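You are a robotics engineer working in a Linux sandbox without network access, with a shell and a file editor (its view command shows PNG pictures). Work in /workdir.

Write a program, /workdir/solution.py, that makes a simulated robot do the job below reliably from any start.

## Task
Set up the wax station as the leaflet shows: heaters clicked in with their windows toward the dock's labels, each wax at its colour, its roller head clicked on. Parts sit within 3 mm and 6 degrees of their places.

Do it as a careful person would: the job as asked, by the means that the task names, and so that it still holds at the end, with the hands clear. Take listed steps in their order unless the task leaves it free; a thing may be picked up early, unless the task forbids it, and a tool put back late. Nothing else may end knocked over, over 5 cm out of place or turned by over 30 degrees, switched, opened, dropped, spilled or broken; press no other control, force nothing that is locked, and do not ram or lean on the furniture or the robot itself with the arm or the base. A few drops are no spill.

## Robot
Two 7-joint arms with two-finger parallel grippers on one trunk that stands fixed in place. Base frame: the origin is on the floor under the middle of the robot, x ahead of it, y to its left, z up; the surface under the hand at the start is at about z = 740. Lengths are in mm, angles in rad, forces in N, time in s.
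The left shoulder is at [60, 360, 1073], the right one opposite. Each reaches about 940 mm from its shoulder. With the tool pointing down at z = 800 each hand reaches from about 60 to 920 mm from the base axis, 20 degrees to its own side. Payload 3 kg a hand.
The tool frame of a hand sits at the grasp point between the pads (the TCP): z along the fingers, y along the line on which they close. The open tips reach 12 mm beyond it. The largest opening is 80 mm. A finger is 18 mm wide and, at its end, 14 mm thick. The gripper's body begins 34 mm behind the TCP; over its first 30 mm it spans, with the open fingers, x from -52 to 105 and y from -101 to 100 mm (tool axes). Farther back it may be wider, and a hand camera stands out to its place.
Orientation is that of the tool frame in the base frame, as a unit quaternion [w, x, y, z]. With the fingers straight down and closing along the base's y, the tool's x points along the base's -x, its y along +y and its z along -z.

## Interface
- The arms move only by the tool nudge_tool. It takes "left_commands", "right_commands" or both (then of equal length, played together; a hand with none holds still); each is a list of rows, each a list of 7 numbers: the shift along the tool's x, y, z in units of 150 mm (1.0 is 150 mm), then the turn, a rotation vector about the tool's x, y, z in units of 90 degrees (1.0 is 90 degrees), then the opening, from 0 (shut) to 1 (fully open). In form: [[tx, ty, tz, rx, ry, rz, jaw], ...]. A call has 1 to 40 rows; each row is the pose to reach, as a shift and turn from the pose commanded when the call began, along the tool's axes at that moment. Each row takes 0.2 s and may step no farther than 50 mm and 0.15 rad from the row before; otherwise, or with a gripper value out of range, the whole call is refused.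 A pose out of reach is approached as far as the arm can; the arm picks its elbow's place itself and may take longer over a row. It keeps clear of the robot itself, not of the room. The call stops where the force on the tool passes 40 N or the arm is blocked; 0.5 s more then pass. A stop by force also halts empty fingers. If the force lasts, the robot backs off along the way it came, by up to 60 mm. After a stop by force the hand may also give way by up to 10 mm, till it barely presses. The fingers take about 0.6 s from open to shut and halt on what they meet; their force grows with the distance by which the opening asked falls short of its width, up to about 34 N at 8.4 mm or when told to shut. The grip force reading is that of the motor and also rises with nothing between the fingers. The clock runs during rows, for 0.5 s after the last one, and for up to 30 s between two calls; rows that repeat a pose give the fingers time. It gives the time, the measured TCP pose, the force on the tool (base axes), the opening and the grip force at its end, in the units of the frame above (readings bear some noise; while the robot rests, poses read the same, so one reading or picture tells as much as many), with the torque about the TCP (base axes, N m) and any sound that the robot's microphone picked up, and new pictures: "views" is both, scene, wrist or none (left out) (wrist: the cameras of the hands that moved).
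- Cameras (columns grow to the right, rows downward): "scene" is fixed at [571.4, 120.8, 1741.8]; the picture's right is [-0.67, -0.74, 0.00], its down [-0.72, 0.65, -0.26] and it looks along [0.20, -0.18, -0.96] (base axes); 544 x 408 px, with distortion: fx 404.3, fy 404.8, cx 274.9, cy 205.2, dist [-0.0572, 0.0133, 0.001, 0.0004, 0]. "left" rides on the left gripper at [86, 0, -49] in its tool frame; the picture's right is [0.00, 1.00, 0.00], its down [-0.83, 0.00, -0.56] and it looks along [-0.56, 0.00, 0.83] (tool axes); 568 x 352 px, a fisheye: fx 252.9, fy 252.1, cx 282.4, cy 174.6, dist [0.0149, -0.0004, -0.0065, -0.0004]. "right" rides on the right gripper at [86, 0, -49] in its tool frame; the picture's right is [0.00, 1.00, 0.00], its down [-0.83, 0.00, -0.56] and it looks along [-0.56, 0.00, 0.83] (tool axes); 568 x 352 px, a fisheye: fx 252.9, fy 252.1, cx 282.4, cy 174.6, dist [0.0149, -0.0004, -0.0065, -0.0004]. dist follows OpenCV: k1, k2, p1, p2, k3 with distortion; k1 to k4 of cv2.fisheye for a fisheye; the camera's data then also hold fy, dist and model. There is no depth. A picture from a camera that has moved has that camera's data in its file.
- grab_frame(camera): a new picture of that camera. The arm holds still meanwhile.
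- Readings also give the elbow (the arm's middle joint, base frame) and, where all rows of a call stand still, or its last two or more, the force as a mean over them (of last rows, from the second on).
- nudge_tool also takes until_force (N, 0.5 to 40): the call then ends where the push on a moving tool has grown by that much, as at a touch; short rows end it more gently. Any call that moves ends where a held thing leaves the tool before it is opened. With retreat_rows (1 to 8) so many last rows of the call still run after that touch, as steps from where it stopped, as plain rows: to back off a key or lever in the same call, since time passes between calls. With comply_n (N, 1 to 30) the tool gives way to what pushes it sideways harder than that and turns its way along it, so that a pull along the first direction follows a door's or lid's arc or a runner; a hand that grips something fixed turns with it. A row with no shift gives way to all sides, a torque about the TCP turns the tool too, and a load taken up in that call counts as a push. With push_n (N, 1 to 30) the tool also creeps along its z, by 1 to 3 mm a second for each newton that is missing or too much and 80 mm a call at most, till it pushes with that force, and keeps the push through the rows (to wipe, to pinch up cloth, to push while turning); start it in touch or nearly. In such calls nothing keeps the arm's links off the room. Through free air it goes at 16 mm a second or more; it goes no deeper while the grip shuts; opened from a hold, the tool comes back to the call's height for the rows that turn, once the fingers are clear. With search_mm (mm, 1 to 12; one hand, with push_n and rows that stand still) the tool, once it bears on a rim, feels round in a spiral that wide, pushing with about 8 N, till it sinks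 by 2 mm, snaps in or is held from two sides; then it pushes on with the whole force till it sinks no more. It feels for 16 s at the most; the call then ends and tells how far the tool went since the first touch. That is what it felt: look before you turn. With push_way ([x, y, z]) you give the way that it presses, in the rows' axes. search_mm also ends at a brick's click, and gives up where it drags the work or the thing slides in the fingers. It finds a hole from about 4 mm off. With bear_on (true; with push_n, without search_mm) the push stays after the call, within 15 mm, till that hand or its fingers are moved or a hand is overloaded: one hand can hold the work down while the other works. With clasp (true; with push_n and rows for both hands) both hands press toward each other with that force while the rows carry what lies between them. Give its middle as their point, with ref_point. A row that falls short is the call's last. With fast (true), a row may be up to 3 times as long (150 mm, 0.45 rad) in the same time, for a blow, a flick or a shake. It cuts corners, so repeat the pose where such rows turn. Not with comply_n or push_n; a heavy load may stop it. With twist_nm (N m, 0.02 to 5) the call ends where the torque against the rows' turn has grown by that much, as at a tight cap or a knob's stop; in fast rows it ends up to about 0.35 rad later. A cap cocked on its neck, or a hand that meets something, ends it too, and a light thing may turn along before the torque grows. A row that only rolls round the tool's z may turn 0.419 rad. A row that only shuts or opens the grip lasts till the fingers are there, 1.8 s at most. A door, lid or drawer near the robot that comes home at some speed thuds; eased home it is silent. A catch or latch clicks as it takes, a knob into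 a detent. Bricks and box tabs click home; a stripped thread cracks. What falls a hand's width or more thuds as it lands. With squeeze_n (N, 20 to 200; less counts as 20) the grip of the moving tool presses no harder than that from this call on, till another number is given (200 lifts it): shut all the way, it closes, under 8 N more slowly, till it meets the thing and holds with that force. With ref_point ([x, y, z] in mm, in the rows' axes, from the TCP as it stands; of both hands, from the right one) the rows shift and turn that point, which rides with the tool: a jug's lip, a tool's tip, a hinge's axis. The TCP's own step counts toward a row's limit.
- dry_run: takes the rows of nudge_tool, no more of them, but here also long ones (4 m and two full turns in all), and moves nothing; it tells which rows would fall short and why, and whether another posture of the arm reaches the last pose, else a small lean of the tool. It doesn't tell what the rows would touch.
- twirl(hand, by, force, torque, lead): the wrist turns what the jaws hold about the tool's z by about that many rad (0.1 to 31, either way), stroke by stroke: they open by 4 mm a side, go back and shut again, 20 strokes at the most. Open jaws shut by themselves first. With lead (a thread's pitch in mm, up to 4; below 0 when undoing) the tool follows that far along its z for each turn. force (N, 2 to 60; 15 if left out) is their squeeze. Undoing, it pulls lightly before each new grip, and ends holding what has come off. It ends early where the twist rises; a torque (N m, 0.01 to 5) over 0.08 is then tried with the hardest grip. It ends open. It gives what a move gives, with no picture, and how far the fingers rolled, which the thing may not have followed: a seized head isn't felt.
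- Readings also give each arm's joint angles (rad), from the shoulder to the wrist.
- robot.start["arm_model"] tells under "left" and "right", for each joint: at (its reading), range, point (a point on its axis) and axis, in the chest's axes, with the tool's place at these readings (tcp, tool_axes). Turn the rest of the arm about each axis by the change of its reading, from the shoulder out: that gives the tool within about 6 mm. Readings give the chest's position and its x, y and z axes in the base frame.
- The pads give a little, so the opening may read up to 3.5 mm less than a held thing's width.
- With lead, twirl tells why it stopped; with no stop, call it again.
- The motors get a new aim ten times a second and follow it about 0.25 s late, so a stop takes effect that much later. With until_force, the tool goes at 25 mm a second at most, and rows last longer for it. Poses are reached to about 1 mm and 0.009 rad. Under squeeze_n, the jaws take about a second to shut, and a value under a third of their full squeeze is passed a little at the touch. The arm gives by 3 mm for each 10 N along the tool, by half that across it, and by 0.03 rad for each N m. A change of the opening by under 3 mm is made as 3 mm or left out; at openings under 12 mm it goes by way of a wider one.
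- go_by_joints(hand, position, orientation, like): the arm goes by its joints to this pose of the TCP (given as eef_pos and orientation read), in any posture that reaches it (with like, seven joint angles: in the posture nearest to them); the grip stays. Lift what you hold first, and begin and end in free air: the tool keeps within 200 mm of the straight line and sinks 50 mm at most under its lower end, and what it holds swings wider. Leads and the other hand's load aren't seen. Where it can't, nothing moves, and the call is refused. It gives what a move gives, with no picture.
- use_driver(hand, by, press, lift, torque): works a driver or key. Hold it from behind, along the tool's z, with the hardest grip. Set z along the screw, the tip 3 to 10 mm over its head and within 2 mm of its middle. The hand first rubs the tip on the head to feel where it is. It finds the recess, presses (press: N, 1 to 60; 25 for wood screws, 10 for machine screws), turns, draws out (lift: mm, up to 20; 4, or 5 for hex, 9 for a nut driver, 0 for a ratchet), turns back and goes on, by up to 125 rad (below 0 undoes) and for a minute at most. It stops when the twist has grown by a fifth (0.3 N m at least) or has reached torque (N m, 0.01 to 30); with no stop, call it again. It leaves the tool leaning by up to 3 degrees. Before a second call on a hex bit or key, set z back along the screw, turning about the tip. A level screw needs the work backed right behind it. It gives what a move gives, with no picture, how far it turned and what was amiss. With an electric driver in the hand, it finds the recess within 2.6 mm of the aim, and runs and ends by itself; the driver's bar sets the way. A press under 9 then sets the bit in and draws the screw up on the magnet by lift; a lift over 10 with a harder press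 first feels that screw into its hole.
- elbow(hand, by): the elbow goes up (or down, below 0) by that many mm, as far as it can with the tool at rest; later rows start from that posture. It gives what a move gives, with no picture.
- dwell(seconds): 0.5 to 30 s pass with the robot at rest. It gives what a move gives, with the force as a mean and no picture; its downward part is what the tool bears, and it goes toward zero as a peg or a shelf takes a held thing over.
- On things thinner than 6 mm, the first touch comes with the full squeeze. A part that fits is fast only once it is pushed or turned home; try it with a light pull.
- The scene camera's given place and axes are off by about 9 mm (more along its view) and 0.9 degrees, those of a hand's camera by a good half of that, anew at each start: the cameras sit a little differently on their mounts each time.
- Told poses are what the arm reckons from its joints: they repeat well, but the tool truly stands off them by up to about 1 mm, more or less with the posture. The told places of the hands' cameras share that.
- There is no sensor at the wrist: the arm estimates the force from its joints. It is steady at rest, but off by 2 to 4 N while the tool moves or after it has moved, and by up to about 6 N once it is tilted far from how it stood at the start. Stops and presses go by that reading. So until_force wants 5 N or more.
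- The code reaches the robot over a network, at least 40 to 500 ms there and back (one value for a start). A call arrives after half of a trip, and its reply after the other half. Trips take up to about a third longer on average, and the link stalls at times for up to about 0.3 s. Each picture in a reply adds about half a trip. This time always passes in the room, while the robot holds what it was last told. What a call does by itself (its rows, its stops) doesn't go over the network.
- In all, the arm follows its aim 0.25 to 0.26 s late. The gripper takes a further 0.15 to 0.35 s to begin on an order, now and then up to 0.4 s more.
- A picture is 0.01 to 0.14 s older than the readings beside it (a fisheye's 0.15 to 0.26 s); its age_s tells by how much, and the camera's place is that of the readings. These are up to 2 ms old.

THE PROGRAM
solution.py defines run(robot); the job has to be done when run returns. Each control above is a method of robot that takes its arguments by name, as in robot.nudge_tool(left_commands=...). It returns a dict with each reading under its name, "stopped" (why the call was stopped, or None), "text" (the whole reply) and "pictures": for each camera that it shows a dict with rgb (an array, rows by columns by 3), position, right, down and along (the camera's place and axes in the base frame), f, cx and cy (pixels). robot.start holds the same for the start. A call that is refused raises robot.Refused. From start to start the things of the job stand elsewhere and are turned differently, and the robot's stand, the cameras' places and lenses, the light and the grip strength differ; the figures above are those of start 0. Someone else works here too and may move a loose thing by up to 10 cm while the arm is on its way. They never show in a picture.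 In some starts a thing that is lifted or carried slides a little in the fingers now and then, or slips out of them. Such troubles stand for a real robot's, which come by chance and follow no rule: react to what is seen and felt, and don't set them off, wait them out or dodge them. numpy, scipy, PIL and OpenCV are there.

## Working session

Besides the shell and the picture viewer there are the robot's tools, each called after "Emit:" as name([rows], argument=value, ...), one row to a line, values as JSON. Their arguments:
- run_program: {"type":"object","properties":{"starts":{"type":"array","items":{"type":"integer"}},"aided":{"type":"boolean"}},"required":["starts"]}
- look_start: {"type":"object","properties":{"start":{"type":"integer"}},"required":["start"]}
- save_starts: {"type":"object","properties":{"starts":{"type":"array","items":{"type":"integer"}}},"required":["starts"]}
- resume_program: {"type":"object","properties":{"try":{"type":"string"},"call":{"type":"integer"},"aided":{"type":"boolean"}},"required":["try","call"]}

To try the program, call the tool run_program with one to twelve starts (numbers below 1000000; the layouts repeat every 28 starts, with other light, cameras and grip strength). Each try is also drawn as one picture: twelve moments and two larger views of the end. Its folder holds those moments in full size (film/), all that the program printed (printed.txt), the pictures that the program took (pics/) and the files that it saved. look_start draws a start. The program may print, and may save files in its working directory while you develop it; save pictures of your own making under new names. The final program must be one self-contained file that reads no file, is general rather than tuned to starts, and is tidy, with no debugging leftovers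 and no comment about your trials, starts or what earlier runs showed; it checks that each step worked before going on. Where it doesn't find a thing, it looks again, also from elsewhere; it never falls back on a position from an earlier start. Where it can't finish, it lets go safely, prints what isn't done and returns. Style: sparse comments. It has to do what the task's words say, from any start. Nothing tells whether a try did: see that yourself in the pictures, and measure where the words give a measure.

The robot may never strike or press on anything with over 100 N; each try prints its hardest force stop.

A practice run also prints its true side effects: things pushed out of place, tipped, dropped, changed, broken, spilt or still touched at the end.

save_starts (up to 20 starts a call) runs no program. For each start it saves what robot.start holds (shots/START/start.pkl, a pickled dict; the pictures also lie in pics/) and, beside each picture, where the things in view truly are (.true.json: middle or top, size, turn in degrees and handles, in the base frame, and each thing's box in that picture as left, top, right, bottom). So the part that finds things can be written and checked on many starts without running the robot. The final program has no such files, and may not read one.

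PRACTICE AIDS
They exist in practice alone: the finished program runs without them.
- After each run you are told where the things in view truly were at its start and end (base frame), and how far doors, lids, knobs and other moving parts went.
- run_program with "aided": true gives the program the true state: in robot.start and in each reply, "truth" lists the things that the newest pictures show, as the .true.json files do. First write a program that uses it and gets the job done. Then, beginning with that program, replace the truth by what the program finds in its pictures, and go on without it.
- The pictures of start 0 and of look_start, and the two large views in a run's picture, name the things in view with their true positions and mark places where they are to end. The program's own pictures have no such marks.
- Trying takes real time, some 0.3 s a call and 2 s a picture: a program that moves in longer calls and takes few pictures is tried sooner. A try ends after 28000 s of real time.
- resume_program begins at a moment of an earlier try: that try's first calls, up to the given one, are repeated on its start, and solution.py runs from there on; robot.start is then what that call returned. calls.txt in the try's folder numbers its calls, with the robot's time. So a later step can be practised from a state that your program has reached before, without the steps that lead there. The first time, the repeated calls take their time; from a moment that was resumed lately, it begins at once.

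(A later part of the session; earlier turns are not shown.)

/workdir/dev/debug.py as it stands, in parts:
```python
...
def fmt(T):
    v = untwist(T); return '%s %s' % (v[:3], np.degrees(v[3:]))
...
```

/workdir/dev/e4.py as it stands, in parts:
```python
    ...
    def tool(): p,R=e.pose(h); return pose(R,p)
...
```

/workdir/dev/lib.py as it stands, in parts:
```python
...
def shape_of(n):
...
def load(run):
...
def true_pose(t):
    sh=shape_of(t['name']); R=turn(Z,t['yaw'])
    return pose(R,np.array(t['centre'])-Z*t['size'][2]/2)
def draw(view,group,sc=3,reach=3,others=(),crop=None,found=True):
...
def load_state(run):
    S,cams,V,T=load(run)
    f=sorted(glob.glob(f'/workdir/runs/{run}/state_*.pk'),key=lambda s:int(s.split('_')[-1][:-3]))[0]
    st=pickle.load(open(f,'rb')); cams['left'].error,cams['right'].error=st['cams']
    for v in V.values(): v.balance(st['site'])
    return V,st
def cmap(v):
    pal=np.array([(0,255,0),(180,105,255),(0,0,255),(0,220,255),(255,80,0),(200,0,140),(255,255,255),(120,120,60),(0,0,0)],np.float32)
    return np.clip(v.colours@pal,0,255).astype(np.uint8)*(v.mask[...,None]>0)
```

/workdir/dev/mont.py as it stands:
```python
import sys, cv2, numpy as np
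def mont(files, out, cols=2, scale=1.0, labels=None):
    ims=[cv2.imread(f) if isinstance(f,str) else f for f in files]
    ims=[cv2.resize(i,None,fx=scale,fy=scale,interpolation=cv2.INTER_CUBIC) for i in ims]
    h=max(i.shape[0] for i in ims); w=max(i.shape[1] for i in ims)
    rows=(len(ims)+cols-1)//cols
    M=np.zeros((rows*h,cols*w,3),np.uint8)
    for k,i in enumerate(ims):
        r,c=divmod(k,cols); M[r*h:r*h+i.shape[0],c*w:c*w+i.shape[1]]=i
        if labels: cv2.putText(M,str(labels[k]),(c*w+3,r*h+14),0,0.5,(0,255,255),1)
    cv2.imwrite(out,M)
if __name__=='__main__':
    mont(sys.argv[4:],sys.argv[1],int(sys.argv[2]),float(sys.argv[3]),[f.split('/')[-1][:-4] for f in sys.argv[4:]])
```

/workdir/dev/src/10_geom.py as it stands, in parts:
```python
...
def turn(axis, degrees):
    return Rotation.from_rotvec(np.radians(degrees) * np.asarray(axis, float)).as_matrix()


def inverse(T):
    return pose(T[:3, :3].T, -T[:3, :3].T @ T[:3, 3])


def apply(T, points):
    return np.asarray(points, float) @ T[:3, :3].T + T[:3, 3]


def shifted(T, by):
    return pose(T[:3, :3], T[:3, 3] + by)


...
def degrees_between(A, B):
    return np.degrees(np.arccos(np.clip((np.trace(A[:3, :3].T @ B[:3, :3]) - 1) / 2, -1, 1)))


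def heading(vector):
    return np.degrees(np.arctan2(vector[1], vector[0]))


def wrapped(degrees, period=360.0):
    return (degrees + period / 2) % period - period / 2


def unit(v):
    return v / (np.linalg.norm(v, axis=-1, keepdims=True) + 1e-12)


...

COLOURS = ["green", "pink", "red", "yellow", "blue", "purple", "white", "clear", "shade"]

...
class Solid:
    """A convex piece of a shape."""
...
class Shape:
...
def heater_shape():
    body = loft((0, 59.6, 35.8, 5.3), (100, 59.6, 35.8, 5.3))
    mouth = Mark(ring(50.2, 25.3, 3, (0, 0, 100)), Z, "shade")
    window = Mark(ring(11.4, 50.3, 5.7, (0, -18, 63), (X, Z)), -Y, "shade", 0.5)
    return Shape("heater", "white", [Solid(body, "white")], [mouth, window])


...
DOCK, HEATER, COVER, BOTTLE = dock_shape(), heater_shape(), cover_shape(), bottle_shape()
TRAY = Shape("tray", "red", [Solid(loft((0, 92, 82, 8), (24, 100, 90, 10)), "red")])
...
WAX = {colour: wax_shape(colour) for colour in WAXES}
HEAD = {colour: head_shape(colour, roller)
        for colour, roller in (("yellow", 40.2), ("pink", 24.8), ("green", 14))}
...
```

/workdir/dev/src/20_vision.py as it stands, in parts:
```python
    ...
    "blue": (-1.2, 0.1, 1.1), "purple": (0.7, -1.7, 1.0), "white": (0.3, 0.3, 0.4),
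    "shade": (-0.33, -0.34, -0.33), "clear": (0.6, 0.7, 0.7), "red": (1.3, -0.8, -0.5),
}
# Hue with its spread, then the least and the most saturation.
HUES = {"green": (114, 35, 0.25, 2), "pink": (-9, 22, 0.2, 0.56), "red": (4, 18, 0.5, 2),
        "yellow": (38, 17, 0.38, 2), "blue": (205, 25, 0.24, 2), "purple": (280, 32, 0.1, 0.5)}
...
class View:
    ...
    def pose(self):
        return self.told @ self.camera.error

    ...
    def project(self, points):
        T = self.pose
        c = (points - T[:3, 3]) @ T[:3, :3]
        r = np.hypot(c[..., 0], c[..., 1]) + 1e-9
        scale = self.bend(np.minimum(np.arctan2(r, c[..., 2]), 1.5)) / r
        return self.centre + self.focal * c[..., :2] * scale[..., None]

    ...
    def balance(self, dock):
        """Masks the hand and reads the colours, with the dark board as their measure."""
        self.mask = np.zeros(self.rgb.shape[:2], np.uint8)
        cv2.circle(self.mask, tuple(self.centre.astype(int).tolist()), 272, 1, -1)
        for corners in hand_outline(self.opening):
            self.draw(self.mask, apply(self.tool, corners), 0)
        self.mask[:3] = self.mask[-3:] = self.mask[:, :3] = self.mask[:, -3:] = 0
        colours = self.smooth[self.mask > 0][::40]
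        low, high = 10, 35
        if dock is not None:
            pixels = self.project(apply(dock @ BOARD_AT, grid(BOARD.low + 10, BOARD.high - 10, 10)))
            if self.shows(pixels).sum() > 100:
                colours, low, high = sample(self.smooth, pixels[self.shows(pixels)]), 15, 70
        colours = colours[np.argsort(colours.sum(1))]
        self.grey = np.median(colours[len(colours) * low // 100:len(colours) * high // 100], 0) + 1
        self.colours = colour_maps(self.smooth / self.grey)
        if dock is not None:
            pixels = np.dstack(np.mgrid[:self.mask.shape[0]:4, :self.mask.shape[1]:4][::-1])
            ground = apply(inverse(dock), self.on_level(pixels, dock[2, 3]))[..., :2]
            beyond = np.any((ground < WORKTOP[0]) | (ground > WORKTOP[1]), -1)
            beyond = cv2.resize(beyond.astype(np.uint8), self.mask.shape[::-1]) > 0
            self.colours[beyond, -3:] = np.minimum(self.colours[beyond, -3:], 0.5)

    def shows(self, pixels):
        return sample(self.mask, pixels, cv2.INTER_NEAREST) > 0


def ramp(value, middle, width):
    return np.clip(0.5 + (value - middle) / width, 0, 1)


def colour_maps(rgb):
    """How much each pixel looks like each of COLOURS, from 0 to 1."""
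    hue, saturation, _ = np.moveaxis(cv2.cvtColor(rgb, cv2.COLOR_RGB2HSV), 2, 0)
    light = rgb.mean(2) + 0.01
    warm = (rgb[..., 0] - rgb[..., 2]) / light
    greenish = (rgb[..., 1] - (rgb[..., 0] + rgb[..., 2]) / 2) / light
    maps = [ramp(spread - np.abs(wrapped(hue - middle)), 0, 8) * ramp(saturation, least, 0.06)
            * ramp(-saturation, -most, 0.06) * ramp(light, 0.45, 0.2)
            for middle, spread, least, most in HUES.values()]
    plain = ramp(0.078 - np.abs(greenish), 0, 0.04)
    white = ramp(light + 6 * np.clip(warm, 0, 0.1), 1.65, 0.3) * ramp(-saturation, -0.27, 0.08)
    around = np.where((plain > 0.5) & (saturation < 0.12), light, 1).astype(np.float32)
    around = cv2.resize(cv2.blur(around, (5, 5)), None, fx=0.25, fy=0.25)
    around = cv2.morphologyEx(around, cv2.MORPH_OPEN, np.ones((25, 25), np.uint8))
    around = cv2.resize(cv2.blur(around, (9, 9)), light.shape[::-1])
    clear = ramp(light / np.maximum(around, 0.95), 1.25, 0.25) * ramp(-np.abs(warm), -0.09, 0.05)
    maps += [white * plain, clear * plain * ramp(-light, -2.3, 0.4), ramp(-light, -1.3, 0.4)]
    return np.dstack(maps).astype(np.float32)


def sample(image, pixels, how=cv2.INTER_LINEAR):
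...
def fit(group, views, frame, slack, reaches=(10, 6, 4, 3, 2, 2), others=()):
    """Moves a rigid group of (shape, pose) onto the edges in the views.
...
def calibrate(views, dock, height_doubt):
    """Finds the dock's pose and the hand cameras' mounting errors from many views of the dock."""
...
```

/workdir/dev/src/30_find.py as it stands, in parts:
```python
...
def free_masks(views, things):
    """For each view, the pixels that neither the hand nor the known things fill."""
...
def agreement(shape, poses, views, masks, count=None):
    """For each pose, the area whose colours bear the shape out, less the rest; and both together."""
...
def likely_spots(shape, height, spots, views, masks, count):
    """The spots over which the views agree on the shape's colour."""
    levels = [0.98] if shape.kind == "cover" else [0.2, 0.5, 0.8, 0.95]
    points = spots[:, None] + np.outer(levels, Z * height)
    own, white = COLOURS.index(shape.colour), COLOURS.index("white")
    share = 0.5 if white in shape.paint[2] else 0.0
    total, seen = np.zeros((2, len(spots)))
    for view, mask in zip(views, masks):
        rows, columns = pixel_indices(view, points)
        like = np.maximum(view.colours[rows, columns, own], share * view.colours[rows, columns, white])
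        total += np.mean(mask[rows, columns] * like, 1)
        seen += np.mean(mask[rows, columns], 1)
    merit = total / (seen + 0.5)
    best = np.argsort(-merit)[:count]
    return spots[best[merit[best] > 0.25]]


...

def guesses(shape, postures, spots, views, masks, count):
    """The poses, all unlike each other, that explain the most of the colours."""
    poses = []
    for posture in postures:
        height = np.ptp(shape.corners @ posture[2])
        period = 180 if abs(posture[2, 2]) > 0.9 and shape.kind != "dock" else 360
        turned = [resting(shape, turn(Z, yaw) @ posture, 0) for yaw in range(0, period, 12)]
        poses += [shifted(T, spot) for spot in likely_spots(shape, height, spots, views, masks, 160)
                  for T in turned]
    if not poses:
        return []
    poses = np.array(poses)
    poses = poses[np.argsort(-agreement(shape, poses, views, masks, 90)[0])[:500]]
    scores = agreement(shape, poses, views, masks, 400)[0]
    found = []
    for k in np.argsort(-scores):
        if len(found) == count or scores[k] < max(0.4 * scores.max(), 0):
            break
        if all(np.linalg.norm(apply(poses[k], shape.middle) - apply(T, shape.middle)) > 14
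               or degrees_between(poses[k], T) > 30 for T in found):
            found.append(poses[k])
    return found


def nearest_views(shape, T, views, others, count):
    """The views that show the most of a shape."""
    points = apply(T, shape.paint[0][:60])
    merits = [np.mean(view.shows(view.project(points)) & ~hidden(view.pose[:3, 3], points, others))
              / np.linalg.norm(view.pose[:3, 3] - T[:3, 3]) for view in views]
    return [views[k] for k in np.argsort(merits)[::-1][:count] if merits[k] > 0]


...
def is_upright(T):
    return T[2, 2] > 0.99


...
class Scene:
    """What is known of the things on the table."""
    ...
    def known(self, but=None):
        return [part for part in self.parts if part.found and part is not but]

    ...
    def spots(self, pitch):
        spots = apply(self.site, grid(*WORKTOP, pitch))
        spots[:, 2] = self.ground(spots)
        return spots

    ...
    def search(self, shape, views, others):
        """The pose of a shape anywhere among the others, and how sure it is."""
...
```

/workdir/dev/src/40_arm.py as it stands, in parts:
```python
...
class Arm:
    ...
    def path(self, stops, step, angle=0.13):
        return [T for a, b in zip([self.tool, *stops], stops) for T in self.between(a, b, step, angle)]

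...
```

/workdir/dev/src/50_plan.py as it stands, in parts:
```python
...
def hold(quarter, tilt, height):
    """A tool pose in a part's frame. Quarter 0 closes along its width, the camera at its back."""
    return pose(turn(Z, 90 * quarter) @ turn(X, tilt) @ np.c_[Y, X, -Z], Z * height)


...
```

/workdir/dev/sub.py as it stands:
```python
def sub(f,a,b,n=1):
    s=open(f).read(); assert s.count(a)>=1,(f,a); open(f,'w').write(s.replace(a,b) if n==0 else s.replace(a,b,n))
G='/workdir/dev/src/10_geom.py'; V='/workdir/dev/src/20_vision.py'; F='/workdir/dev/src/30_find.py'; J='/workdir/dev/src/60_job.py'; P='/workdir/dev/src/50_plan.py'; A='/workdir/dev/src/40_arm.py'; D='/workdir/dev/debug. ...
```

```bash
cd /workdir; dev/lg 020_start282 200 | grep -v '^    [lr]\|CHECKP' | awk '/===== wax yellow/{exit} {print}' | cut -c1-150; dev/lg 020_start282 200 | grep -v '^    [lr]\|CHECKP' | grep -B5 -A8 "things aren" | cut -c1-150; echo; dev/lg 020_start280 200 | grep -B3 -A2 'slipped out' | cut -c1-170
```

```text
dock [856.1 -2.3 745.2] -88.7359688968308 16 [array([-1.7, 0. , -1. , -0. , 0. , -0. ]), array([2. , 2.1, 5.5, 0. , -0. , -0. ])]
dock [855.1 -2.3 748.2] -88.7390479103214 16 [array([-1.9, 1.2, -3.9, -0. , 0. , -0. ]), array([2.1, 3.3, 2.7, 0. , -0. , -0. ])]
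search scrap tray 0.62 at [886. -425.2 752.2] yaw 90 tilt 0
search honey wax 0.62 at [741.8 -281.4 806.2] yaw 91 tilt 0
search rose wax 0.72 at [860.8 -264.9 806.2] yaw 95 tilt 0
search aloe wax 0.68 at [667.4 -283.1 806.2] yaw 35 tilt 0
search oil bottle 0.53 at [673.7 -166.9 804.2] yaw -89 tilt 0
search heater 0.19 at [679. 263.2 798.2] yaw -172 tilt 0
search heater 0.19 at [679. 263.2 798.2] yaw -172 tilt 0
search heater 0.19 at [679. 263.2 798.2] yaw -172 tilt 0
search yellow roller head 0.76 at [654.1 33.3 762.1] yaw 96 tilt 0
search pink roller head 0.71 at [656.3 -57. 762.1] yaw 83 tilt 0
search green roller head 0.69 at [652. 123.1 762.1] yaw 91 tilt 0
search cover 0.69 at [732.8 104.8 772.2] yaw 95 tilt 0
search cover 0.66 at [753.6 -103.2 772.2] yaw 84 tilt 0
search cover 0.62 at [737.9 -30.8 772.2] yaw 31 tilt 0
===== heater green
search heater 0.53 at [849.9 251.3 798.2] yaw -86 tilt 0
search heater 0.43 at [670.4 243.2 798.2] yaw -81 tilt 0
search heater 0.63 at [760. 237.8 798.2] yaw -94 tilt 0
plan heater right c0.5 az 9 t 40^ L685 -> az 1 t 40^ L672 h103 SEAT
 before grip heater 0.84 moved [-0.9 5.1 0. ] at [669.5 248.3 798.2] yaw -81 tilt 0
 before grip heater 0.80 moved [0.2 -0.2 0. ] at [669.7 248.1 798.2] yaw -81 tilt 0
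 in hand heater 0.76 1 change [-0.3 -0.2 0.1] [0.2 0.2 0.5] at [815.6 -48.3 842.5] yaw -89 tilt 1
 seat seen 0.74 [0.2 -1.5 -0. ] [0. -0. 0.1]
 lowered: left 7.4 
 released: left 14.0 False 
 in seat heater 0.0 0.89 [0.1 -0.2 0.9]
 pressed: left 0.1 True 
===== heater yellow
plan heater left c0.3 az -4 t 40^ L524 -> az 1 t 40^ L649 h103 SEAT
 before grip heater 0.84 moved [-0.2 -0.6 0. ] at [759.8 237.2 798.2] yaw -94 tilt 0
 before grip heater 0.80 moved [-0.3 1.6 0. ] at [759.6 238.7 798.2] yaw -94 tilt 0
 in hand heater 0.74 1 change [0.1 -0. -0.3] [-0. 1. 0.1] at [811.7 103. 842.4] yaw -89 tilt 1
 seat seen 0.73 [-0.4 0.5 0. ] [-0. -0. -0.1]
 lowered: left 17.9 
 in hand heater 0.65 1 change [0.2 0. -0.3] [-0. 1.4 0. ] at [812.1 102. 843.1] yaw -89 tilt 1
 seat seen 0.75 [-0. 0.4 0. ] [-0. -0. -0.1]
 lowered: left 17.9 
 lowered: left 17.8 
 lowered: left 17.8 
 lowered: left 17.3 
 lowered: left 17.8 
SETBACK the heater didn't go in
 in hand heater 0.92 1 change [-0.1 -0.1 0.5] [0.2 -3.5 -0.3] at [757.5 238.7 812.6] yaw -93 tilt 4
plan heater left c0.3 az -4 t 40^ L524 -> az 1 t 40^ L649 h103 SEAT
plan heater left c0.8 az -4 t 35^ L530 -> az 1 t 35^ L657 h103 SEAT
plan heater left c0.9 az -4 t 45^ L521 -> az 1 t 45^ L644 h103 SEAT
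plan heater left c1.0 az 4 t 30^ L625 -> az 1 t 30^ L666 h103 SEAT
 before grip heater 0.84 moved [0.1 0.3 0. ] at [850. 251.6 798.2] yaw -86 tilt 0
 doubt heater -0.62 0.23
SETBACK things aren't where they were
search heater 0.17 at [772.5 249.5 798.2] yaw 176 tilt 0
search heater 0.67 at [760.5 237.9 798.2] yaw -94 tilt 0
plan heater left c0.3 az -4 t 40^ L525 -> az 1 t 40^ L649 h103 SEAT
plan heater left c0.8 az -4 t 35^ L531 -> az 1 t 35^ L657 h103 SEAT
plan heater left c0.9 az -4 t 45^ L521 -> az 1 t 45^ L644 h103 SEAT
plan heater left c1.0 az 4 t 30^ L625 -> az 1 t 30^ L666 h103 SEAT
plan heater left c1.3 az -4 t 30^ L539 -> az 1 t 30^ L666 h103 SEAT
 before grip heater 0.88 moved [-0.5 0.6 0. ] at [760. 238.5 798.2] yaw -94 tilt 0
 before grip heater 0.86 moved [-0.3 -0.3 0. ] at [759.8 238.3 798.2] yaw -94 tilt 0
 in hand heater 0.90 1 change [0.7 -0.1 0.8] [-0.5 0.2 -0.2] at [813.8 102.1 842.5] yaw -89 tilt 1
 seat seen 0.77 [0.3 0.5 0. ] [-0. -0. -0.1]
 lowered: left 8.8 
 released: left 13.3 False 
 in seat heater 0.0 0.90 [-1.6 0. 2.1]
 pressed: left -0.2 True 
===== heater pink
plan heater left c0.0 az 4 t 40^ L610 -> az 1 t 40^ L679 h103 SEAT
 before grip heater 0.85 moved [-0.2 0.9 0. ] at [849.7 252.2 798.2] yaw -86 tilt 0
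 before grip heater 0.82 moved [-0.3 0.2 0. ] at [849.4 252.4 798.2] yaw -86 tilt 0
 in hand heater 0.90 1 change [0.7 -0.1 0.3] [-0.3 -0.1 -0.2] at [814.4 25.2 842.6] yaw -89 tilt 1
 seat seen 0.73 [0.8 -0.6 0. ] [0. -0. 0.1]
 lowered: left 8.3 
 released: left 13.6 False 
 in seat heater 0.0 0.89 [0.4 -0. 1.9]
 pressed: left -0.3 True 
plan heater left c0.8 az -4 t 35^ L530 -> az 1 t 35^ L657 h103 SEAT
plan heater left c0.9 az -4 t 45^ L521 -> az 1 t 45^ L644 h103 SEAT
plan heater left c1.0 az 4 t 30^ L625 -> az 1 t 30^ L666 h103 SEAT
 before grip heater 0.84 moved [0.1 0.3 0. ] at [850. 251.6 798.2] yaw -86 tilt 0
 doubt heater -0.62 0.23
SETBACK things aren't where they were
search heater 0.17 at [772.5 249.5 798.2] yaw 176 tilt 0
search heater 0.67 at [760.5 237.9 798.2] yaw -94 tilt 0
plan heater left c0.3 az -4 t 40^ L525 -> az 1 t 40^ L649 h103 SEAT
plan heater left c0.8 az -4 t 35^ L531 -> az 1 t 35^ L657 h103 SEAT
plan heater left c0.9 az -4 t 45^ L521 -> az 1 t 45^ L644 h103 SEAT
plan heater left c1.0 az 4 t 30^ L625 -> az 1 t 30^ L666 h103 SEAT
plan heater left c1.3 az -4 t 30^ L539 -> az 1 t 30^ L666 h103 SEAT
 before grip heater 0.88 moved [-0.5 0.6 0. ] at [760. 238.5 798.2] yaw -94 tilt 0

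    l 5 {'until_force': 8} jaw 72 -> [852.8 228.8 850.4] off [0.4 -0.5 -0.1] 0.6 F [2.7 0.6 -2.5] op 71.8 q [0.4 0.9 -0.3 1.5 -0.5 -0.1 -2.3] 234.6 
    l 3 {'squeeze_n': 200} jaw 0 -> [852.9 229.1 850.5] off [0.1 0.3 0.1] 0.1 F [3.1 0.9 -3.1] op 59.8 q [0.4 0.9 -0.3 1.5 -0.5 -0.1 -2.3] 236.4 
    l 7 {} jaw 0 -> [852.7 228.7 879.9] off [-0.2 -0.4 -20.6] 0.2 F [2.2 0.9 -2.9] op 20.6 q [0.4 0.9 -0.3 1.6 -0.6 -0.1 -2.3] 238.0 STOP5 the held thing left the tool
SETBACK the heater slipped out
    l 3 {} jaw 33 -> [852.6 228.8 880.2] off [-0.1 0.1 0.3] 0.2 F [2.1 1.2 -2.6] op 32.9 q [0.3 0.9 -0.3 1.6 -0.6 -0.1 -2.3] 239.6 
    l 3 {} jaw 33 -> [852.6 228.9 919.5] off [0. 0.1 -0.7] 0.2 F [1.2 2.5 -1.1] op 32.9 q [0.3 0.8 -0.2 1.6 -0.6 -0. -2.3] 240.9 
```

```bash
cd /workdir; sed "s/'push_way': \[[^]]*\]//; s/stopped in row \([0-9]*\) ([a-z]* hand): /STOP\1 /; s/the force on the tool changed by as much.*/force/; s/; the commanded pose.*//; s/\[ */[/g; s/  */ /g; s/ q \[[^]]*\]//" runs/020_start282/fine.txt | awk '/===== heater yellow/{f=1} f{print} /SETBACK/&&f{exit}' | tail -n +12 | cut -c1-150
```

```text
 l 1 {} jaw 72 -> [759.3 238. 875.8] off [-0.3 -0.7 0.6] 0.1 F [-2.3 -0.7 -0.8] op 71.9 217.4 
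 l 5 {'until_force': 8} jaw 72 -> [760. 239.5 851. ] off [0.4 0.8 -0.2] 0.4 F [-1.8 0.2 0.9] op 71.9 219.1 
 l 3 {'squeeze_n': 200} jaw 0 -> [759.8 239.1 851.3] off [-0.2 -0.4 0.3] 0.2 F [-2.1 0.2 0.1] op 59.6 221.0 
 l 7 {} jaw 0 -> [760. 238.8 901.1] off [0.2 -0.3 -0.2] 0.2 F [-1.4 -0.2 -2.6] op 59.6 223.1 
 l 10 {} jaw 0 -> [811.4 102.1 984.1] off [0.2 0.6 -0.2] 0.4 F [-1.4 0. -1.7] op 59.6 225.9 
 l 5 {} jaw 0 -> [811.3 101.9 895.3] off [0.1 0.4 0.1] 0.4 F [-1.2 -1. -0.6] op 59.6 227.6 
 [shot 33 call 111]
 in hand heater 0.74 1 change [0.1 -0. -0.3] [-0. 1. 0.1] at [811.7 103. 842.4] yaw -89 tilt 1
 seat seen 0.73 [-0.4 0.5 0. ] [-0. -0. -0.1]
 l 3 {} jaw 0 -> [857. 102.4 895.9] off [0.1 -0.5 1. ] 0.3 F [-1.7 -1.3 -1.4] op 59.6 229.4 
 l 1 {} jaw 0 -> [857. 104. 889.8] off [0.1 1.1 -1.1] 0.2 F [-1.7 -0.8 -1.2] op 59.6 230.3 
 l 1 {} jaw 0 -> [856.8 102.7 890.7] off [-0.1 -0.2 -0.2] 0.4 F [-1.6 -0.5 -3.1] op 59.6 231.2 
 l 3 {'until_force': 8} jaw 0 -> [856.8 102.3 886.8] off [-0.1 -0.6 9.9] 0.3 F [-1.5 -0.8 -0.4] op 59.6 232.6 STOP3 force
 lowered: left 17.9 
 l 1 {} jaw 0 -> [856.7 102.7 894.1] off [-0.1 0.4 -0.8] 0.1 F [-1.6 -0.3 -2. ] op 59.6 233.4 
 l 3 {} jaw 0 -> [811.4 101.5 895. ] off [-0.5 -0.4 0.1] 0.1 F [-1.3 -0.5 -1.7] op 59.6 234.7 
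 [shot 34 call 118]
 in hand heater 0.65 1 change [0.2 0. -0.3] [-0. 1.4 0. ] at [812.1 102. 843.1] yaw -89 tilt 1
 seat seen 0.75 [-0. 0.4 0. ] [-0. -0. -0.1]
 l 3 {} jaw 0 -> [857.9 103.2 895.5] off [0.5 0.2 1. ] 0.3 F [-2.6 -0.7 -2.2] op 59.6 236.4 
 l 1 {} jaw 0 -> [856.6 102.1 889.4] off [-0.8 -0.9 -1.1] 0.4 F [-1. 0.4 -1.1] op 59.6 237.3 
 l 1 {} jaw 0 -> [857.8 103.2 890.6] off [0.4 0.2 0.1] 0.2 F [-2.2 -0.9 -1.7] op 59.6 238.1 
 l 3 {'until_force': 8} jaw 0 -> [858. 103.2 886.4] off [0.6 0.2 9.9] 0.4 F [-1.4 0.4 -0.1] op 59.6 239.6 STOP3 force
 lowered: left 17.9 
 l 1 {} jaw 0 -> [857.8 103.9 894.4] off [-0.2 0.7 -0.1] 0.6 F [-1.9 -1.1 -1.7] op 59.6 240.6 
 l 1 {} jaw 0 -> [858.2 102. 890.5] off [-0.5 -1. -0. ] 0.4 F [-1.4 0.5 -0.3] op 59.6 241.5 
 l 1 {} jaw 0 -> [859. 103.9 890.4] off [0.3 0.9 -0.1] 0.3 F [-1. -1. -1.8] op 59.6 242.4 
 l 1 {} jaw 0 -> [858.3 102. 889.8] off [-0.4 -1. -0.7] 0.3 F [-0.9 -0.5 -1.3] op 59.6 243.3 
 l 1 {} jaw 0 -> [859.4 104. 890.8] off [0.7 1. 0.3] 0.2 F [-1.2 -0.3 -2.2] op 59.6 244.2 
 l 3 {'until_force': 8} jaw 0 -> [858.6 102.5 886.3] off [-0.1 -0.5 9.8] 0.3 F [-0.8 0.1 -0.3] op 59.6 245.6 STOP3 force
 lowered: left 17.8 
 l 1 {} jaw 0 -> [859.1 103.4 894.1] off [0.5 0.9 -0.4] 0.1 F [-1.3 0.8 -1.5] op 59.6 246.5 
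 l 1 {} jaw 0 -> [855.9 102.9 891. ] off [-0.2 -0. 0.5] 0.3 F [-1.8 -0.1 -1.7] op 59.6 247.4 
 l 3 {'until_force': 8} jaw 0 -> [856.3 102.7 886.3] off [0.2 -0.2 9.8] 0.2 F [-2.2 0.6 -0.1] op 59.6 248.8 STOP3 force
 lowered: left 17.8 
 l 1 {} jaw 0 -> [856.2 103. 894.3] off [-0.1 0.3 -0.2] 0.2 F [-1.5 0.2 -2.4] op 59.6 249.7 
 l 1 {} jaw 0 -> [859.4 103.2 891. ] off [-0.5 0.2 0.5] 0.5 F [-1.6 -0.1 -1.8] op 59.6 250.6 
 l 1 {} jaw 0 -> [859.8 102.4 889.9] off [-0.1 -0.6 -0.6] 0.5 F [-2.2 0.1 -2.1] op 59.6 251.4 
 l 1 {} jaw 0 -> [860.1 103.6 890.6] off [0.2 0.6 0.1] 0.2 F [-2.2 0.7 -2.1] op 59.6 252.3 
 l 3 {'until_force': 8} jaw 0 -> [860.6 103.2 885.8] off [0.7 0.2 9.3] 0.2 F [-0.7 0.4 0.5] op 59.6 253.8 STOP3 force
 lowered: left 17.3 
 l 1 {} jaw 0 -> [859.8 102.8 894. ] off [-0.8 -0.4 -0.5] 0.2 F [-1.3 0.5 -1.6] op 59.6 254.6 
 l 1 {} jaw 0 -> [855. 102.9 890.9] off [0.1 -0. 0.4] 0.3 F [-0.4 -0.3 -1.2] op 59.6 255.5 
 l 3 {'until_force': 8} jaw 0 -> [855.1 103.1 886.3] off [0.2 0.2 9.8] 0.6 F [-0.5 0.5 -0.8] op 59.6 257.0 STOP3 force
 lowered: left 17.8 
 l 1 {} jaw 0 -> [855.1 102.7 894. ] off [0. -0.4 -0.5] 0.2 F [-1.4 0. -2.2] op 59.6 257.9 
SETBACK the heater didn't go in
```

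```bash
cd /workdir; cat > /tmp/h.py <<'E'
exec(open('/workdir/dev/lib.py').read())
import re
V,st=load_state('020_start282')
L=open('/workdir/runs/020_start282/fine.txt').read().split('\n')
idx=[int(re.search(r'shot (\d+)',L[i-1]).group(1)) for i,l in enumerate(L) if l.startswith('  in hand heater')]
print(idx)
ims=[]
for i,tilt in ((33,40),(34,40),(idx[4],30)):
    v=V[i]; T=v.tool@inverse(hold(0,tilt,103))
    m,s,info=fit([(HEATER,T)],[v],v.tool,(4,0.4,4,0.5,6,0.5),(12,8,5,3,2,2))
    print(i,s,fmt(inverse(T)@m@T))
    im=draw(v,[(HEATER,m@T),(DOCK,st['dock'])],3)
    ims.append(im[0:900,560:1160])
cv2.imwrite('/tmp/h.png',np.hstack(ims))
E
python3 /tmp/h.py
```

```text
[29, 33, 34, 35, 50, 54]
33 0.7432851942572524 [-0.15  1.64  0.33] [ 1.01  0.06 -0.09]
34 0.6460690495369249 [-0.03  3.99  0.74] [ 2.37  0.02 -0.11]
50 0.8980190754175649 [ 0.84  1.35 -0.33] [ 0.19 -0.52 -0.04]
```

View /tmp/h.png

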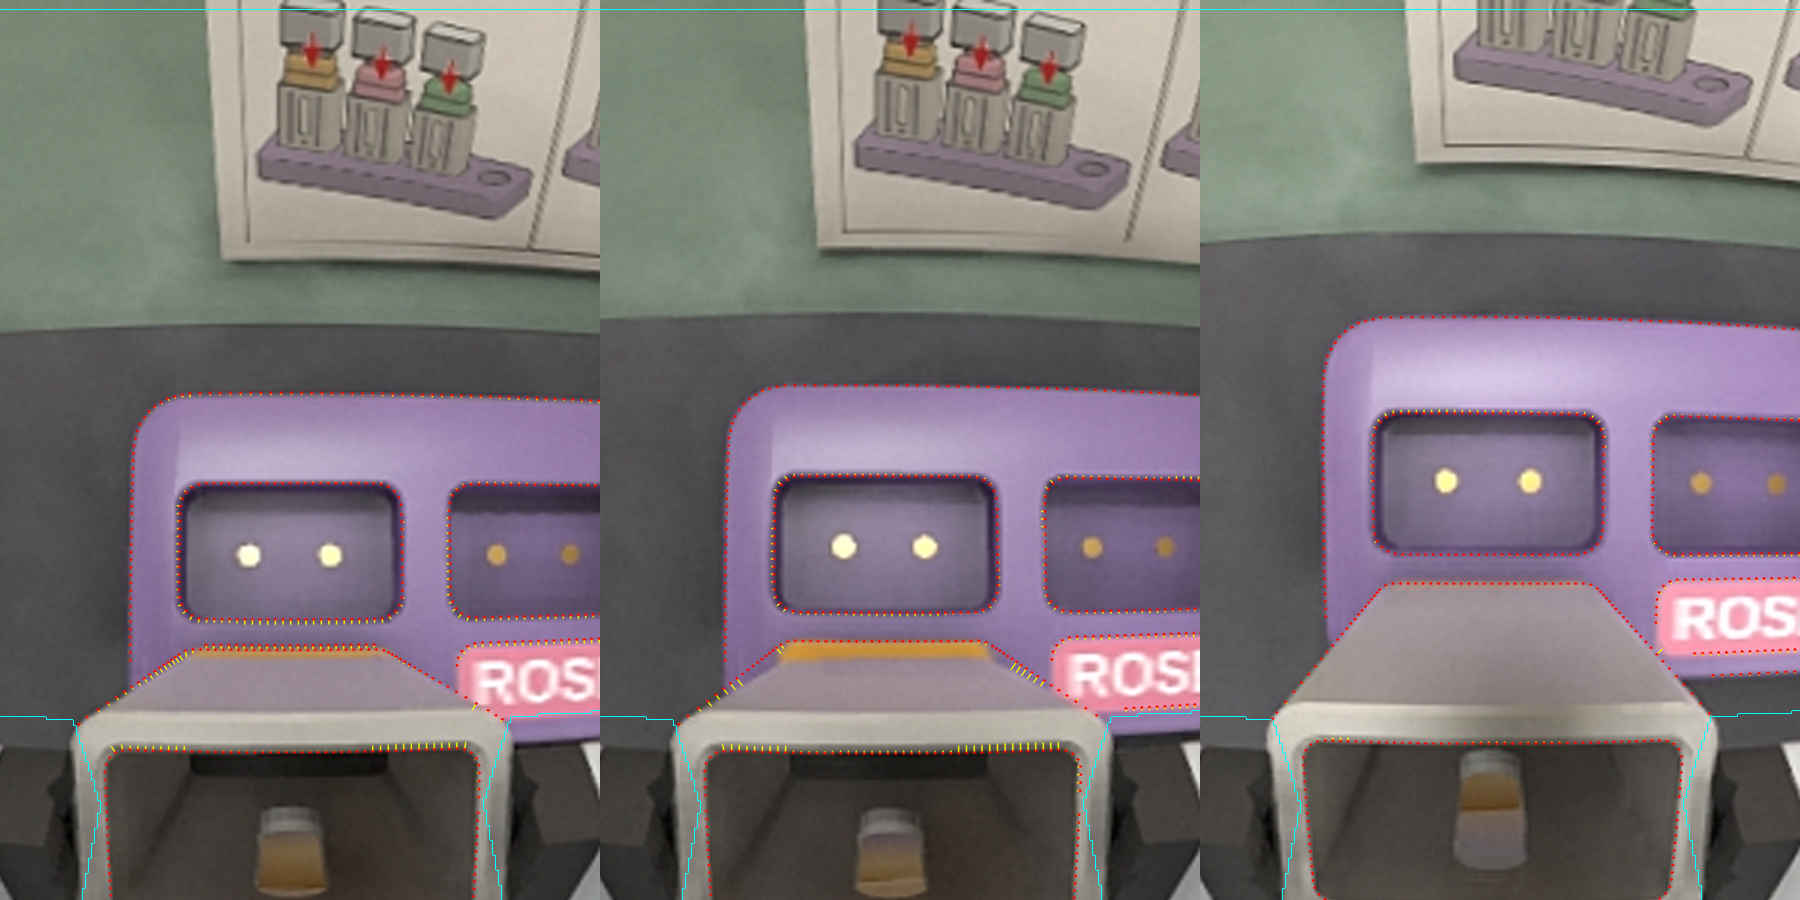

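```bash
cd /workdir; python3 - <<'E'
exec(open('dev/sub.py').read())
sub(F,'''    levels = [0.98] if shape.kind == "cover" else [0.2, 0.5, 0.8, 0.95]
    points = spots[:, None] + np.outer(levels, Z * height)
''','''    levels = np.full(4, 0.98) if shape.kind == "cover" else np.linspace(0.15, 0.95, 8)
    around = np.array([turn(Z, 135 * k)[0] for k in range(len(levels))])
    points = spots[:, None] + np.outer(levels, Z * height) + 0.4 * shape.size.min() * around
''')
s=open(F).read()
a=s.index('    scores = agreement(shape, poses, views, masks, 400)[0]'); b=s.index('def nearest_views')
s=s[:a]+'''    poses = [climb(shape, T, views, masks) for T in distinct(shape, poses, views, masks, count + 2)]
    return distinct(shape, np.array(poses), views, masks, count) if poses else []


'''+s[b:]
open(F,'w').write(s)
sub(F,'''def guesses(''','''def distinct(shape, poses, views, masks, count):
    """The best of the poses that are all unlike each other."""
    scores, found = agreement(shape, poses, views, masks, 400)[0], []
    for k in np.argsort(-scores):
        if len(found) == count or scores[k] < max(0.4 * scores.max(), 0):
            break
        if all(np.linalg.norm(apply(poses[k], shape.middle) - apply(T, shape.middle)) > 14
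               or degrees_between(poses[k], T) > 30 for T in found):
            found.append(poses[k])
    return found


def climb(shape, T, views, masks):
    """Slides and turns a resting shape to where it explains more of the colours."""
    for step in (8, 8, 5, 3, 2):
        middle = apply(T, shape.middle)
        poses = np.array([pose(turn(Z, 2 * yaw), middle + (x, y, 0)) @ shifted(T, -middle)
                          for x, y, yaw in itertools.product((-step, 0, step), repeat=3)])
        T = poses[agreement(shape, poses, views, masks, 300)[0].argmax()]
    return T


def guesses(''')
sub(F,'"""The poses, all unlike each other, that explain the most of the colours."""','"""The poses that explain the most of the colours."""')
E
cat dev/t_find.py
```

```text
exec(open('/workdir/dev/lib.py').read())
import os
runs=sys.argv[1:] or [r for r in sorted(os.listdir('/workdir/runs')) if r[:3] in('008','009')]
for r in runs:
    S,cams,V,TR=load(r); V=list(V.values())
    t0=time.time()
    d=rough_dock(V[:1]); td=true_pose([t for t in TR if 'dock' in t['name']][0])
    print(r,'rough',untwist(inverse(td)@d)[:3],'%.1f'%degrees_between(td,d),'%.1fs'%(time.time()-t0),end=' ')
    d=pose(turn(Z,heading(d[:3,0])),d[:3,3])
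    for v in V: v.balance(d)
    d,used=calibrate(V,d)
    for v in V: v.balance(d)
    print('cal',untwist(inverse(td)@d)[:3],len(used),'%.1fs'%(time.time()-t0))
    sc=Scene(d); known=[(DOCK,d)]
    for sh in [TRAY,*WAX.values(),BOTTLE,HEATER,HEATER,HEATER,*HEAD.values(),COVER,COVER,COVER,COVER,HEATER,WAX['pink'],HEAD['yellow']]:
        t0=time.time(); T,q=sc.search(sh,V,known)
        if T is None: print('   ',sh.kind,sh.colour,'none'); continue
        m=apply(T,sh.middle)
        t=min([t for t in TR if shape_of(t['name']) is sh] or [dict(centre=[0,0,0],yaw=0,tilt=0)],key=lambda t:np.linalg.norm(m-t['centre']))
        dy=wrapped(heading(T[:3,0])-t['yaw'],360 if sh is HEATER else 180)
        print('   %-7s %-6s q %.2f'%(sh.kind,sh.colour,q),m-t['centre'],'dyaw %.1f'%dy,'tilt %.0f/%d'%(np.degrees(np.arccos(min(T[2,2],1))),t['tilt']),'%.1fs'%(time.time()-t0),('win %.1f'%window_evidence(T,V,known) if sh is HEATER else ''),('axis %.0f yaw %.0f'%(heading(T[:3,2]),t['yaw']) if t['tilt']>10 else ''))
        if q>0.4: known.append((sh,T))
```

```bash
cd /workdir; cat > dev/t_find.py <<'E'
exec(open('/workdir/dev/lib.py').read())
import os
def layout(n):
    T={}
    for f in glob.glob(f'/workdir/shots/{n%28}/pics/*.true.json'):
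        for t in json.load(open(f))['things']: T[(t['name'],tuple(t['centre']))]=t
    return list(T.values())
for r in sys.argv[1:]:
    r=os.path.basename(r); TR=layout(int(r.split('start')[1])); t0=time.time()
    if r[:3] in ('008','009'):
        S,cams,V,TR=load(r); V=list(V.values()); d=true_pose([t for t in TR if 'dock' in t['name']][0])
        d,_=calibrate(V,d,0.02)
        for v in V: v.balance(d)
    else:
        V,st=load_state(r); V=[V[i] for i in range(1,17)]; d=st['site']
    sc=Scene(d); known=[(DOCK,d)]; out=[]
    for sh in [TRAY,*WAX.values(),BOTTLE,HEATER,HEATER,HEATER,*HEAD.values(),COVER,COVER,COVER,COVER,HEATER]:
        T,q=sc.search(sh,V,known)
        if T is None: out.append(sh.kind[:4]+' none'); continue
        m=apply(T,sh.middle)
        t=min([t for t in TR if shape_of(t['name']) is sh] or [dict(centre=[0,0,0],yaw=0,tilt=0)],key=lambda t:np.linalg.norm(m-t['centre']))
        e=np.linalg.norm(m-t['centre']); dy=wrapped(heading(T[:3,0])-t['yaw'],360 if sh is HEATER else 180) if is_upright(T) and sh is not BOTTLE else 0
        out.append('%s %.2f'%(sh.kind[:4],q)+(' !%.0f/%.0f'%(e,dy) if (e>3 or abs(dy)>3) and q>0.3 else ''))
        if q>0.3: known.append((sh,T))
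    print(r,'%.0fs'%(time.time()-t0),', '.join(out),flush=True)
E
export OMP_NUM_THREADS=1; python3 dev/t_find.py runs/020* runs/008* > /tmp/a.txt & python3 dev/t_find.py runs/009* runs/012* > /tmp/b.txt; wait; cat /tmp/a.txt /tmp/b.txt
```

```text
020_start280 40s tray 0.47, wax 0.80, wax 0.65, wax 0.67, bott 0.65, heat 0.65, heat 0.51, heat 0.49, head 0.72, head 0.68, head 0.60, cove 0.70, cove 0.67, cove 0.65, cove none, heat none
020_start282 35s tray 0.62 !1238/-90, wax 0.62, wax 0.72, wax 0.68, bott 0.52, heat 0.71, heat 0.62, heat 0.48, head 0.76, head 0.71, head 0.69, cove 0.69, cove 0.66, cove 0.62, cove none, heat none
020_start285 30s tray 0.48 !1236/-90, wax 0.79, wax 0.80, wax 0.74, bott 0.62, heat 0.79, heat 0.71, heat 0.57, head 0.61, head 0.63, head 0.61, cove 0.74, cove 0.68, cove 0.67, cove none, heat none
020_start291 34s tray 0.68 !1254/90, wax 0.72, wax 0.81, wax 0.54 !4/0, bott 0.58, heat 0.65, heat 0.62, heat 0.52, head 0.63, head 0.55, head 0.55, cove 0.66, cove 0.65, cove 0.65, cove none, heat none
008_start0 31s tray 0.51, wax 0.73, wax 0.67, wax 0.55, bott 0.54, heat 0.60, heat 0.52, heat 0.51, head 0.47, head 0.52, head 0.49, cove 0.75, cove 0.58, cove 0.56, cove none, heat none
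008_start15 38s tray 0.58, wax 0.58, wax 0.61, wax 0.49, bott 0.39, heat none, heat none, heat none, head 0.50, head 0.51, head 0.55, cove 0.57, cove 0.54, cove 0.54, cove 0.19, heat none
008_start21 16s tray 0.52, wax 0.41, wax 0.75, wax 0.61, bott 0.60, heat 0.66, heat 0.60, heat 0.58, head 0.75, head 0.74, head 0.64, cove 0.80, cove 0.75, cove 0.67, cove none, heat none
008_start7 17s tray 0.58, wax 0.78, wax 0.70, wax 0.58, bott 0.62, heat 0.77, heat 0.73, heat 0.48, head 0.66, head 0.64, head 0.61, cove 0.68, cove 0.68, cove 0.55, cove none, heat none
009_start101 26s tray 0.43, wax 0.64, wax 0.70, wax 0.61, bott 0.48, heat 0.64, heat 0.63, heat 0.52, head 0.70, head 0.68, head 0.71, cove 0.67, cove 0.75, cove 0.66, cove none, heat none
009_start135 27s tray 0.53, wax 0.58, wax 0.67, wax 0.55, bott 0.55, heat 0.75, heat 0.72, heat 0.64, head 0.55, head 0.55, head 0.59, cove 0.65, cove 0.63, cove 0.52, cove none, heat none
009_start222 25s tray 0.42, wax 0.62, wax 0.64, wax 0.60, bott 0.55, heat 0.58, heat 0.50, heat 0.39, head 0.61, head 0.64, head 0.59, cove 0.68, cove 0.64, cove 0.60, cove none, heat none
009_start31 25s tray 0.49, wax 0.67, wax 0.65, wax 0.48, bott 0.56, heat 0.73, heat 0.60, heat 0.57, head 0.74, head 0.69, head 0.66, cove 0.69, cove 0.67, cove 0.60, cove none, heat 0.05
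009_start52 24s tray 0.55, wax 0.76, wax 0.75, wax 0.48, bott 0.61, heat 0.77, heat 0.66, heat 0.52, head 0.75, head 0.74, head 0.69, cove 0.73, cove 0.67, cove 0.65, cove none, heat none
009_start67 25s tray 0.68, wax 0.59, wax 0.72, wax 0.47 !5/0, bott 0.53, heat 0.76, heat 0.67, heat 0.48, head 0.66, head 0.63, head 0.67, cove 0.73, cove 0.73, cove 0.68, cove none, heat none
012_start1 22s tray 0.56, wax 0.70, wax 0.82, wax 0.74, bott 0.63, heat 0.81, heat 0.76, heat 0.65, head 0.74, head 0.76, head 0.72, cove 0.83, cove 0.77, cove 0.66, cove none, heat none
```

```bash
cd /workdir; cat > /tmp/h.py <<'E'
exec(open('/workdir/dev/lib.py').read())
S,cams,V,TR=load('008_start15'); V=list(V.values()); d=true_pose([t for t in TR if 'dock' in t['name']][0])
d,_=calibrate(V,d,0.02)
for v in V: v.balance(d)
H=[true_pose(t) for t in TR if 'roll-on' in t['name']]
for T in H: print(agreement(HEATER,T[None],V,free_masks(V,[])))
rows=[np.hstack([v.rgb[...,::-1].astype(np.uint8),cmap(v)]) for v in nearest_views(HEATER,H[0],V,[],2)]
cv2.imwrite('/tmp/h.png',np.vstack(rows))
for v in nearest_views(HEATER,H[0],V,[],3):
    p,n,c=HEATER.paint; P=apply(H[0],p); N=n@H[0][:3,:3].T; k=(np.sum(N*unit(v.pose[:3,3]-P),1)>0.3)&v.shows(v.project(P))&(np.abs(N[:,2])<.5)
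    rgb=sample(v.smooth,v.project(P[k]))/v.grey; print(v.grey,np.percentile(rgb,(20,50,80),axis=0).round(2).tolist())
E
python3 /tmp/h.py
```

```text
(array([-0.09]), array([1.14]))
(array([-0.15]), array([1.34]))
(array([-0.48]), array([1.59]))
[106.54  98.28  96.98] [[1.25, 1.29, 1.25], [1.6, 1.64, 1.59], [1.64, 1.68, 1.63]]Traceback (most recent call last):
  File "/tmp/h.py", line 11, in <module>
    rgb=sample(v.smooth,v.project(P[k]))/v.grey; print(v.grey,np.percentile(rgb,(20,50,80),axis=0).round(2).tolist())
                                                              ~~~~~~~~~~~~~^^^^^^^^^^^^^^^^^^^^^^^
    return _quantile_unchecked(
        a, q, axis, out, overwrite_input, method, keepdims, weights)
    return _ureduce(a,
                    func=_quantile_ureduce_func,
    ...<5 lines>...
                    overwrite_input=overwrite_input,
                    method=method)
    r = func(a, **kwargs)
    result = _quantile(arr,
                       quantiles=q,
    ...<2 lines>...
                       out=out,
                       weights=wgt)
    slices_having_nans = np.isnan(arr[-1, ...])
                                  ~~~^^^^^^^^^
IndexError: index -1 is out of bounds for axis 0 with size 0
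```

View /tmp/h.png

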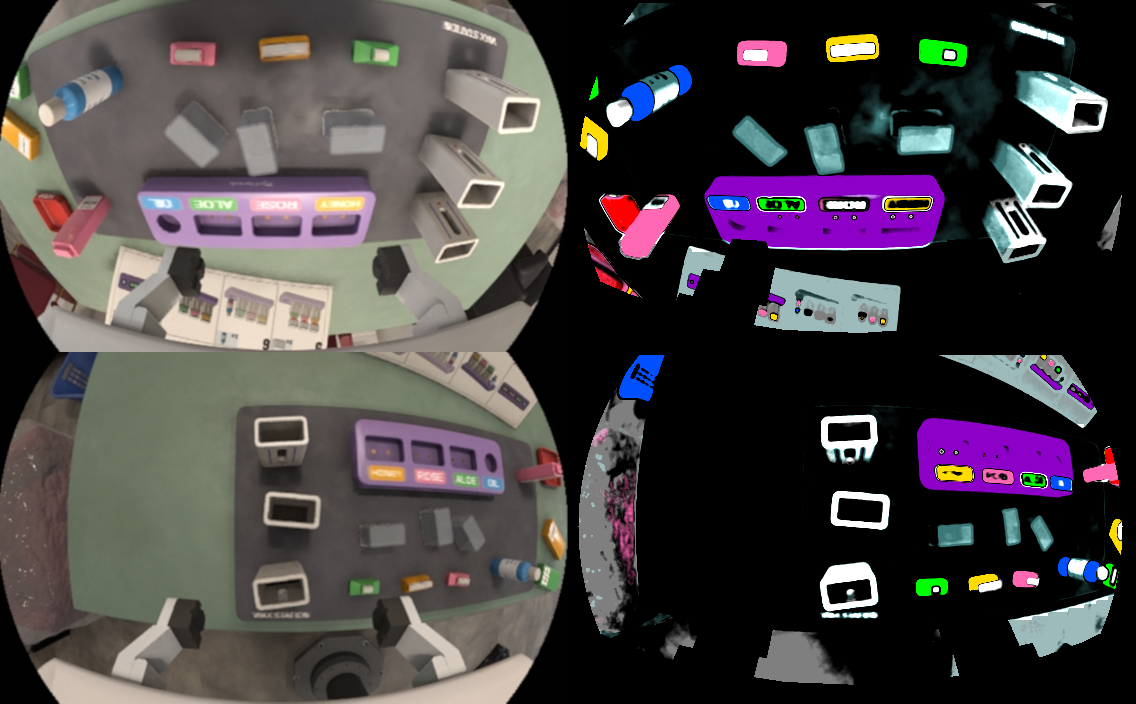

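```bash
cd /workdir; python3 - <<'E'
exec(open('dev/sub.py').read())
sub(G,'"purple", "white", "clear", "shade"]','"purple", "white", "pale", "clear", "shade"]')
sub(G,'Shape("heater", "white", [Solid(body, "white")]','Shape("heater", "pale", [Solid(body, "pale")]')
sub(V,'''    "shade": (-0.33, -0.34, -0.33), "clear": (0.6, 0.7, 0.7), "red": (1.3, -0.8, -0.5),
''','''    "pale": (0.3, 0.3, 0.4), "shade": (-0.33, -0.34, -0.33), "clear": (0.6, 0.7, 0.7),
    "red": (1.3, -0.8, -0.5),
''')
sub(V,'self.colours[beyond, -3:] = np.minimum(self.colours[beyond, -3:], 0.5)','self.colours[beyond, len(HUES):] = np.minimum(self.colours[beyond, len(HUES):], 0.5)')
sub(V,'''    white = ramp(light + 6 * np.clip(warm, 0, 0.1), 1.65, 0.3) * ramp(-saturation, -0.27, 0.08)
''','''    whiteness = (light + 6 * np.clip(warm, 0, 0.1)) * ramp(-saturation, -0.3, 0.1)
    white, pale = ramp(whiteness, 1.65, 0.3), ramp(whiteness, 1.3, 0.6)
''')
sub(V,'maps += [white * plain, clear','maps += [white * plain, pale * plain, clear')
sub('dev/lib.py','(255,255,255),(120,120,60)','(155,155,155),(100,100,100),(120,120,60)')
E
export OMP_NUM_THREADS=1; python3 dev/t_find.py runs/020* runs/008* > /tmp/a.txt & python3 dev/t_find.py runs/009* runs/012* > /tmp/b.txt; wait; cat /tmp/a.txt /tmp/b.txt | sed 's/tray.*bott/bott/'
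```

```text
020_start280 28s bott 0.65, heat 0.73, heat 0.63, heat 0.62, head 0.72, head 0.68, head 0.60, cove 0.70, cove 0.67, cove 0.65, cove none, heat none
020_start282 29s bott 0.52, heat 0.80, heat 0.72, heat 0.62, head 0.76, head 0.71, head 0.69, cove 0.69, cove 0.66, cove 0.62, cove none, heat none
020_start285 26s bott 0.62, heat 0.84, heat 0.78, heat 0.67, head 0.62, head 0.63, head 0.61, cove 0.74, cove 0.68, cove 0.67, cove none, heat none
020_start291 28s bott 0.58, heat 0.75, heat 0.72, heat 0.66, head 0.63, head 0.55, head 0.55, cove 0.66, cove 0.65, cove 0.65, cove none, heat none
008_start0 27s bott 0.54, heat 0.64, heat 0.58, heat 0.54, head 0.47, head 0.52, head 0.49, cove 0.75, cove 0.58, cove 0.56, cove none, heat none
008_start15 32s bott 0.39, heat 0.69, heat 0.56, heat 0.55, head 0.50, head 0.51, head 0.55, cove 0.57, cove 0.54, cove 0.54, cove none, heat 0.02
008_start21 20s bott 0.60, heat 0.71, heat 0.77, heat 0.70, head 0.75, head 0.74, head 0.64, cove 0.80, cove 0.75, cove 0.67, cove none, heat none
008_start7 16s bott 0.62, heat 0.79, heat 0.78, heat 0.57, head 0.66, head 0.64, head 0.61, cove 0.68, cove 0.68, cove 0.55, cove none, heat none
009_start101 19s bott 0.48, heat 0.77, heat 0.75, heat 0.70, head 0.70, head 0.68, head 0.71, cove 0.67, cove 0.75, cove 0.66, cove none, heat none
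009_start135 21s bott 0.55, heat 0.78, heat 0.76, heat 0.72, head 0.55, head 0.55, head 0.59, cove 0.65, cove 0.63, cove 0.52, cove none, heat none
009_start222 20s bott 0.55, heat 0.70, heat 0.62, heat 0.57, head 0.61, head 0.64, head 0.59, cove 0.68, cove 0.64, cove 0.60, cove none, heat none
009_start31 18s bott 0.56, heat 0.77, heat 0.69, heat 0.73, head 0.74, head 0.69, head 0.66, cove 0.69, cove 0.67, cove 0.60, cove none, heat 0.05
009_start52 19s bott 0.61, heat 0.81, heat 0.74, heat 0.65, head 0.75, head 0.74, head 0.69, cove 0.73, cove 0.67, cove 0.65, cove none, heat none
009_start67 17s bott 0.53, heat 0.81, heat 0.75, heat 0.70, head 0.66, head 0.63, head 0.67, cove 0.73, cove 0.73, cove 0.68, cove none, heat none
012_start1 24s bott 0.63, heat 0.85, heat 0.82, heat 0.75, head 0.74, head 0.76, head 0.72, cove 0.83, cove 0.77, cove 0.66, cove none, heat none
```

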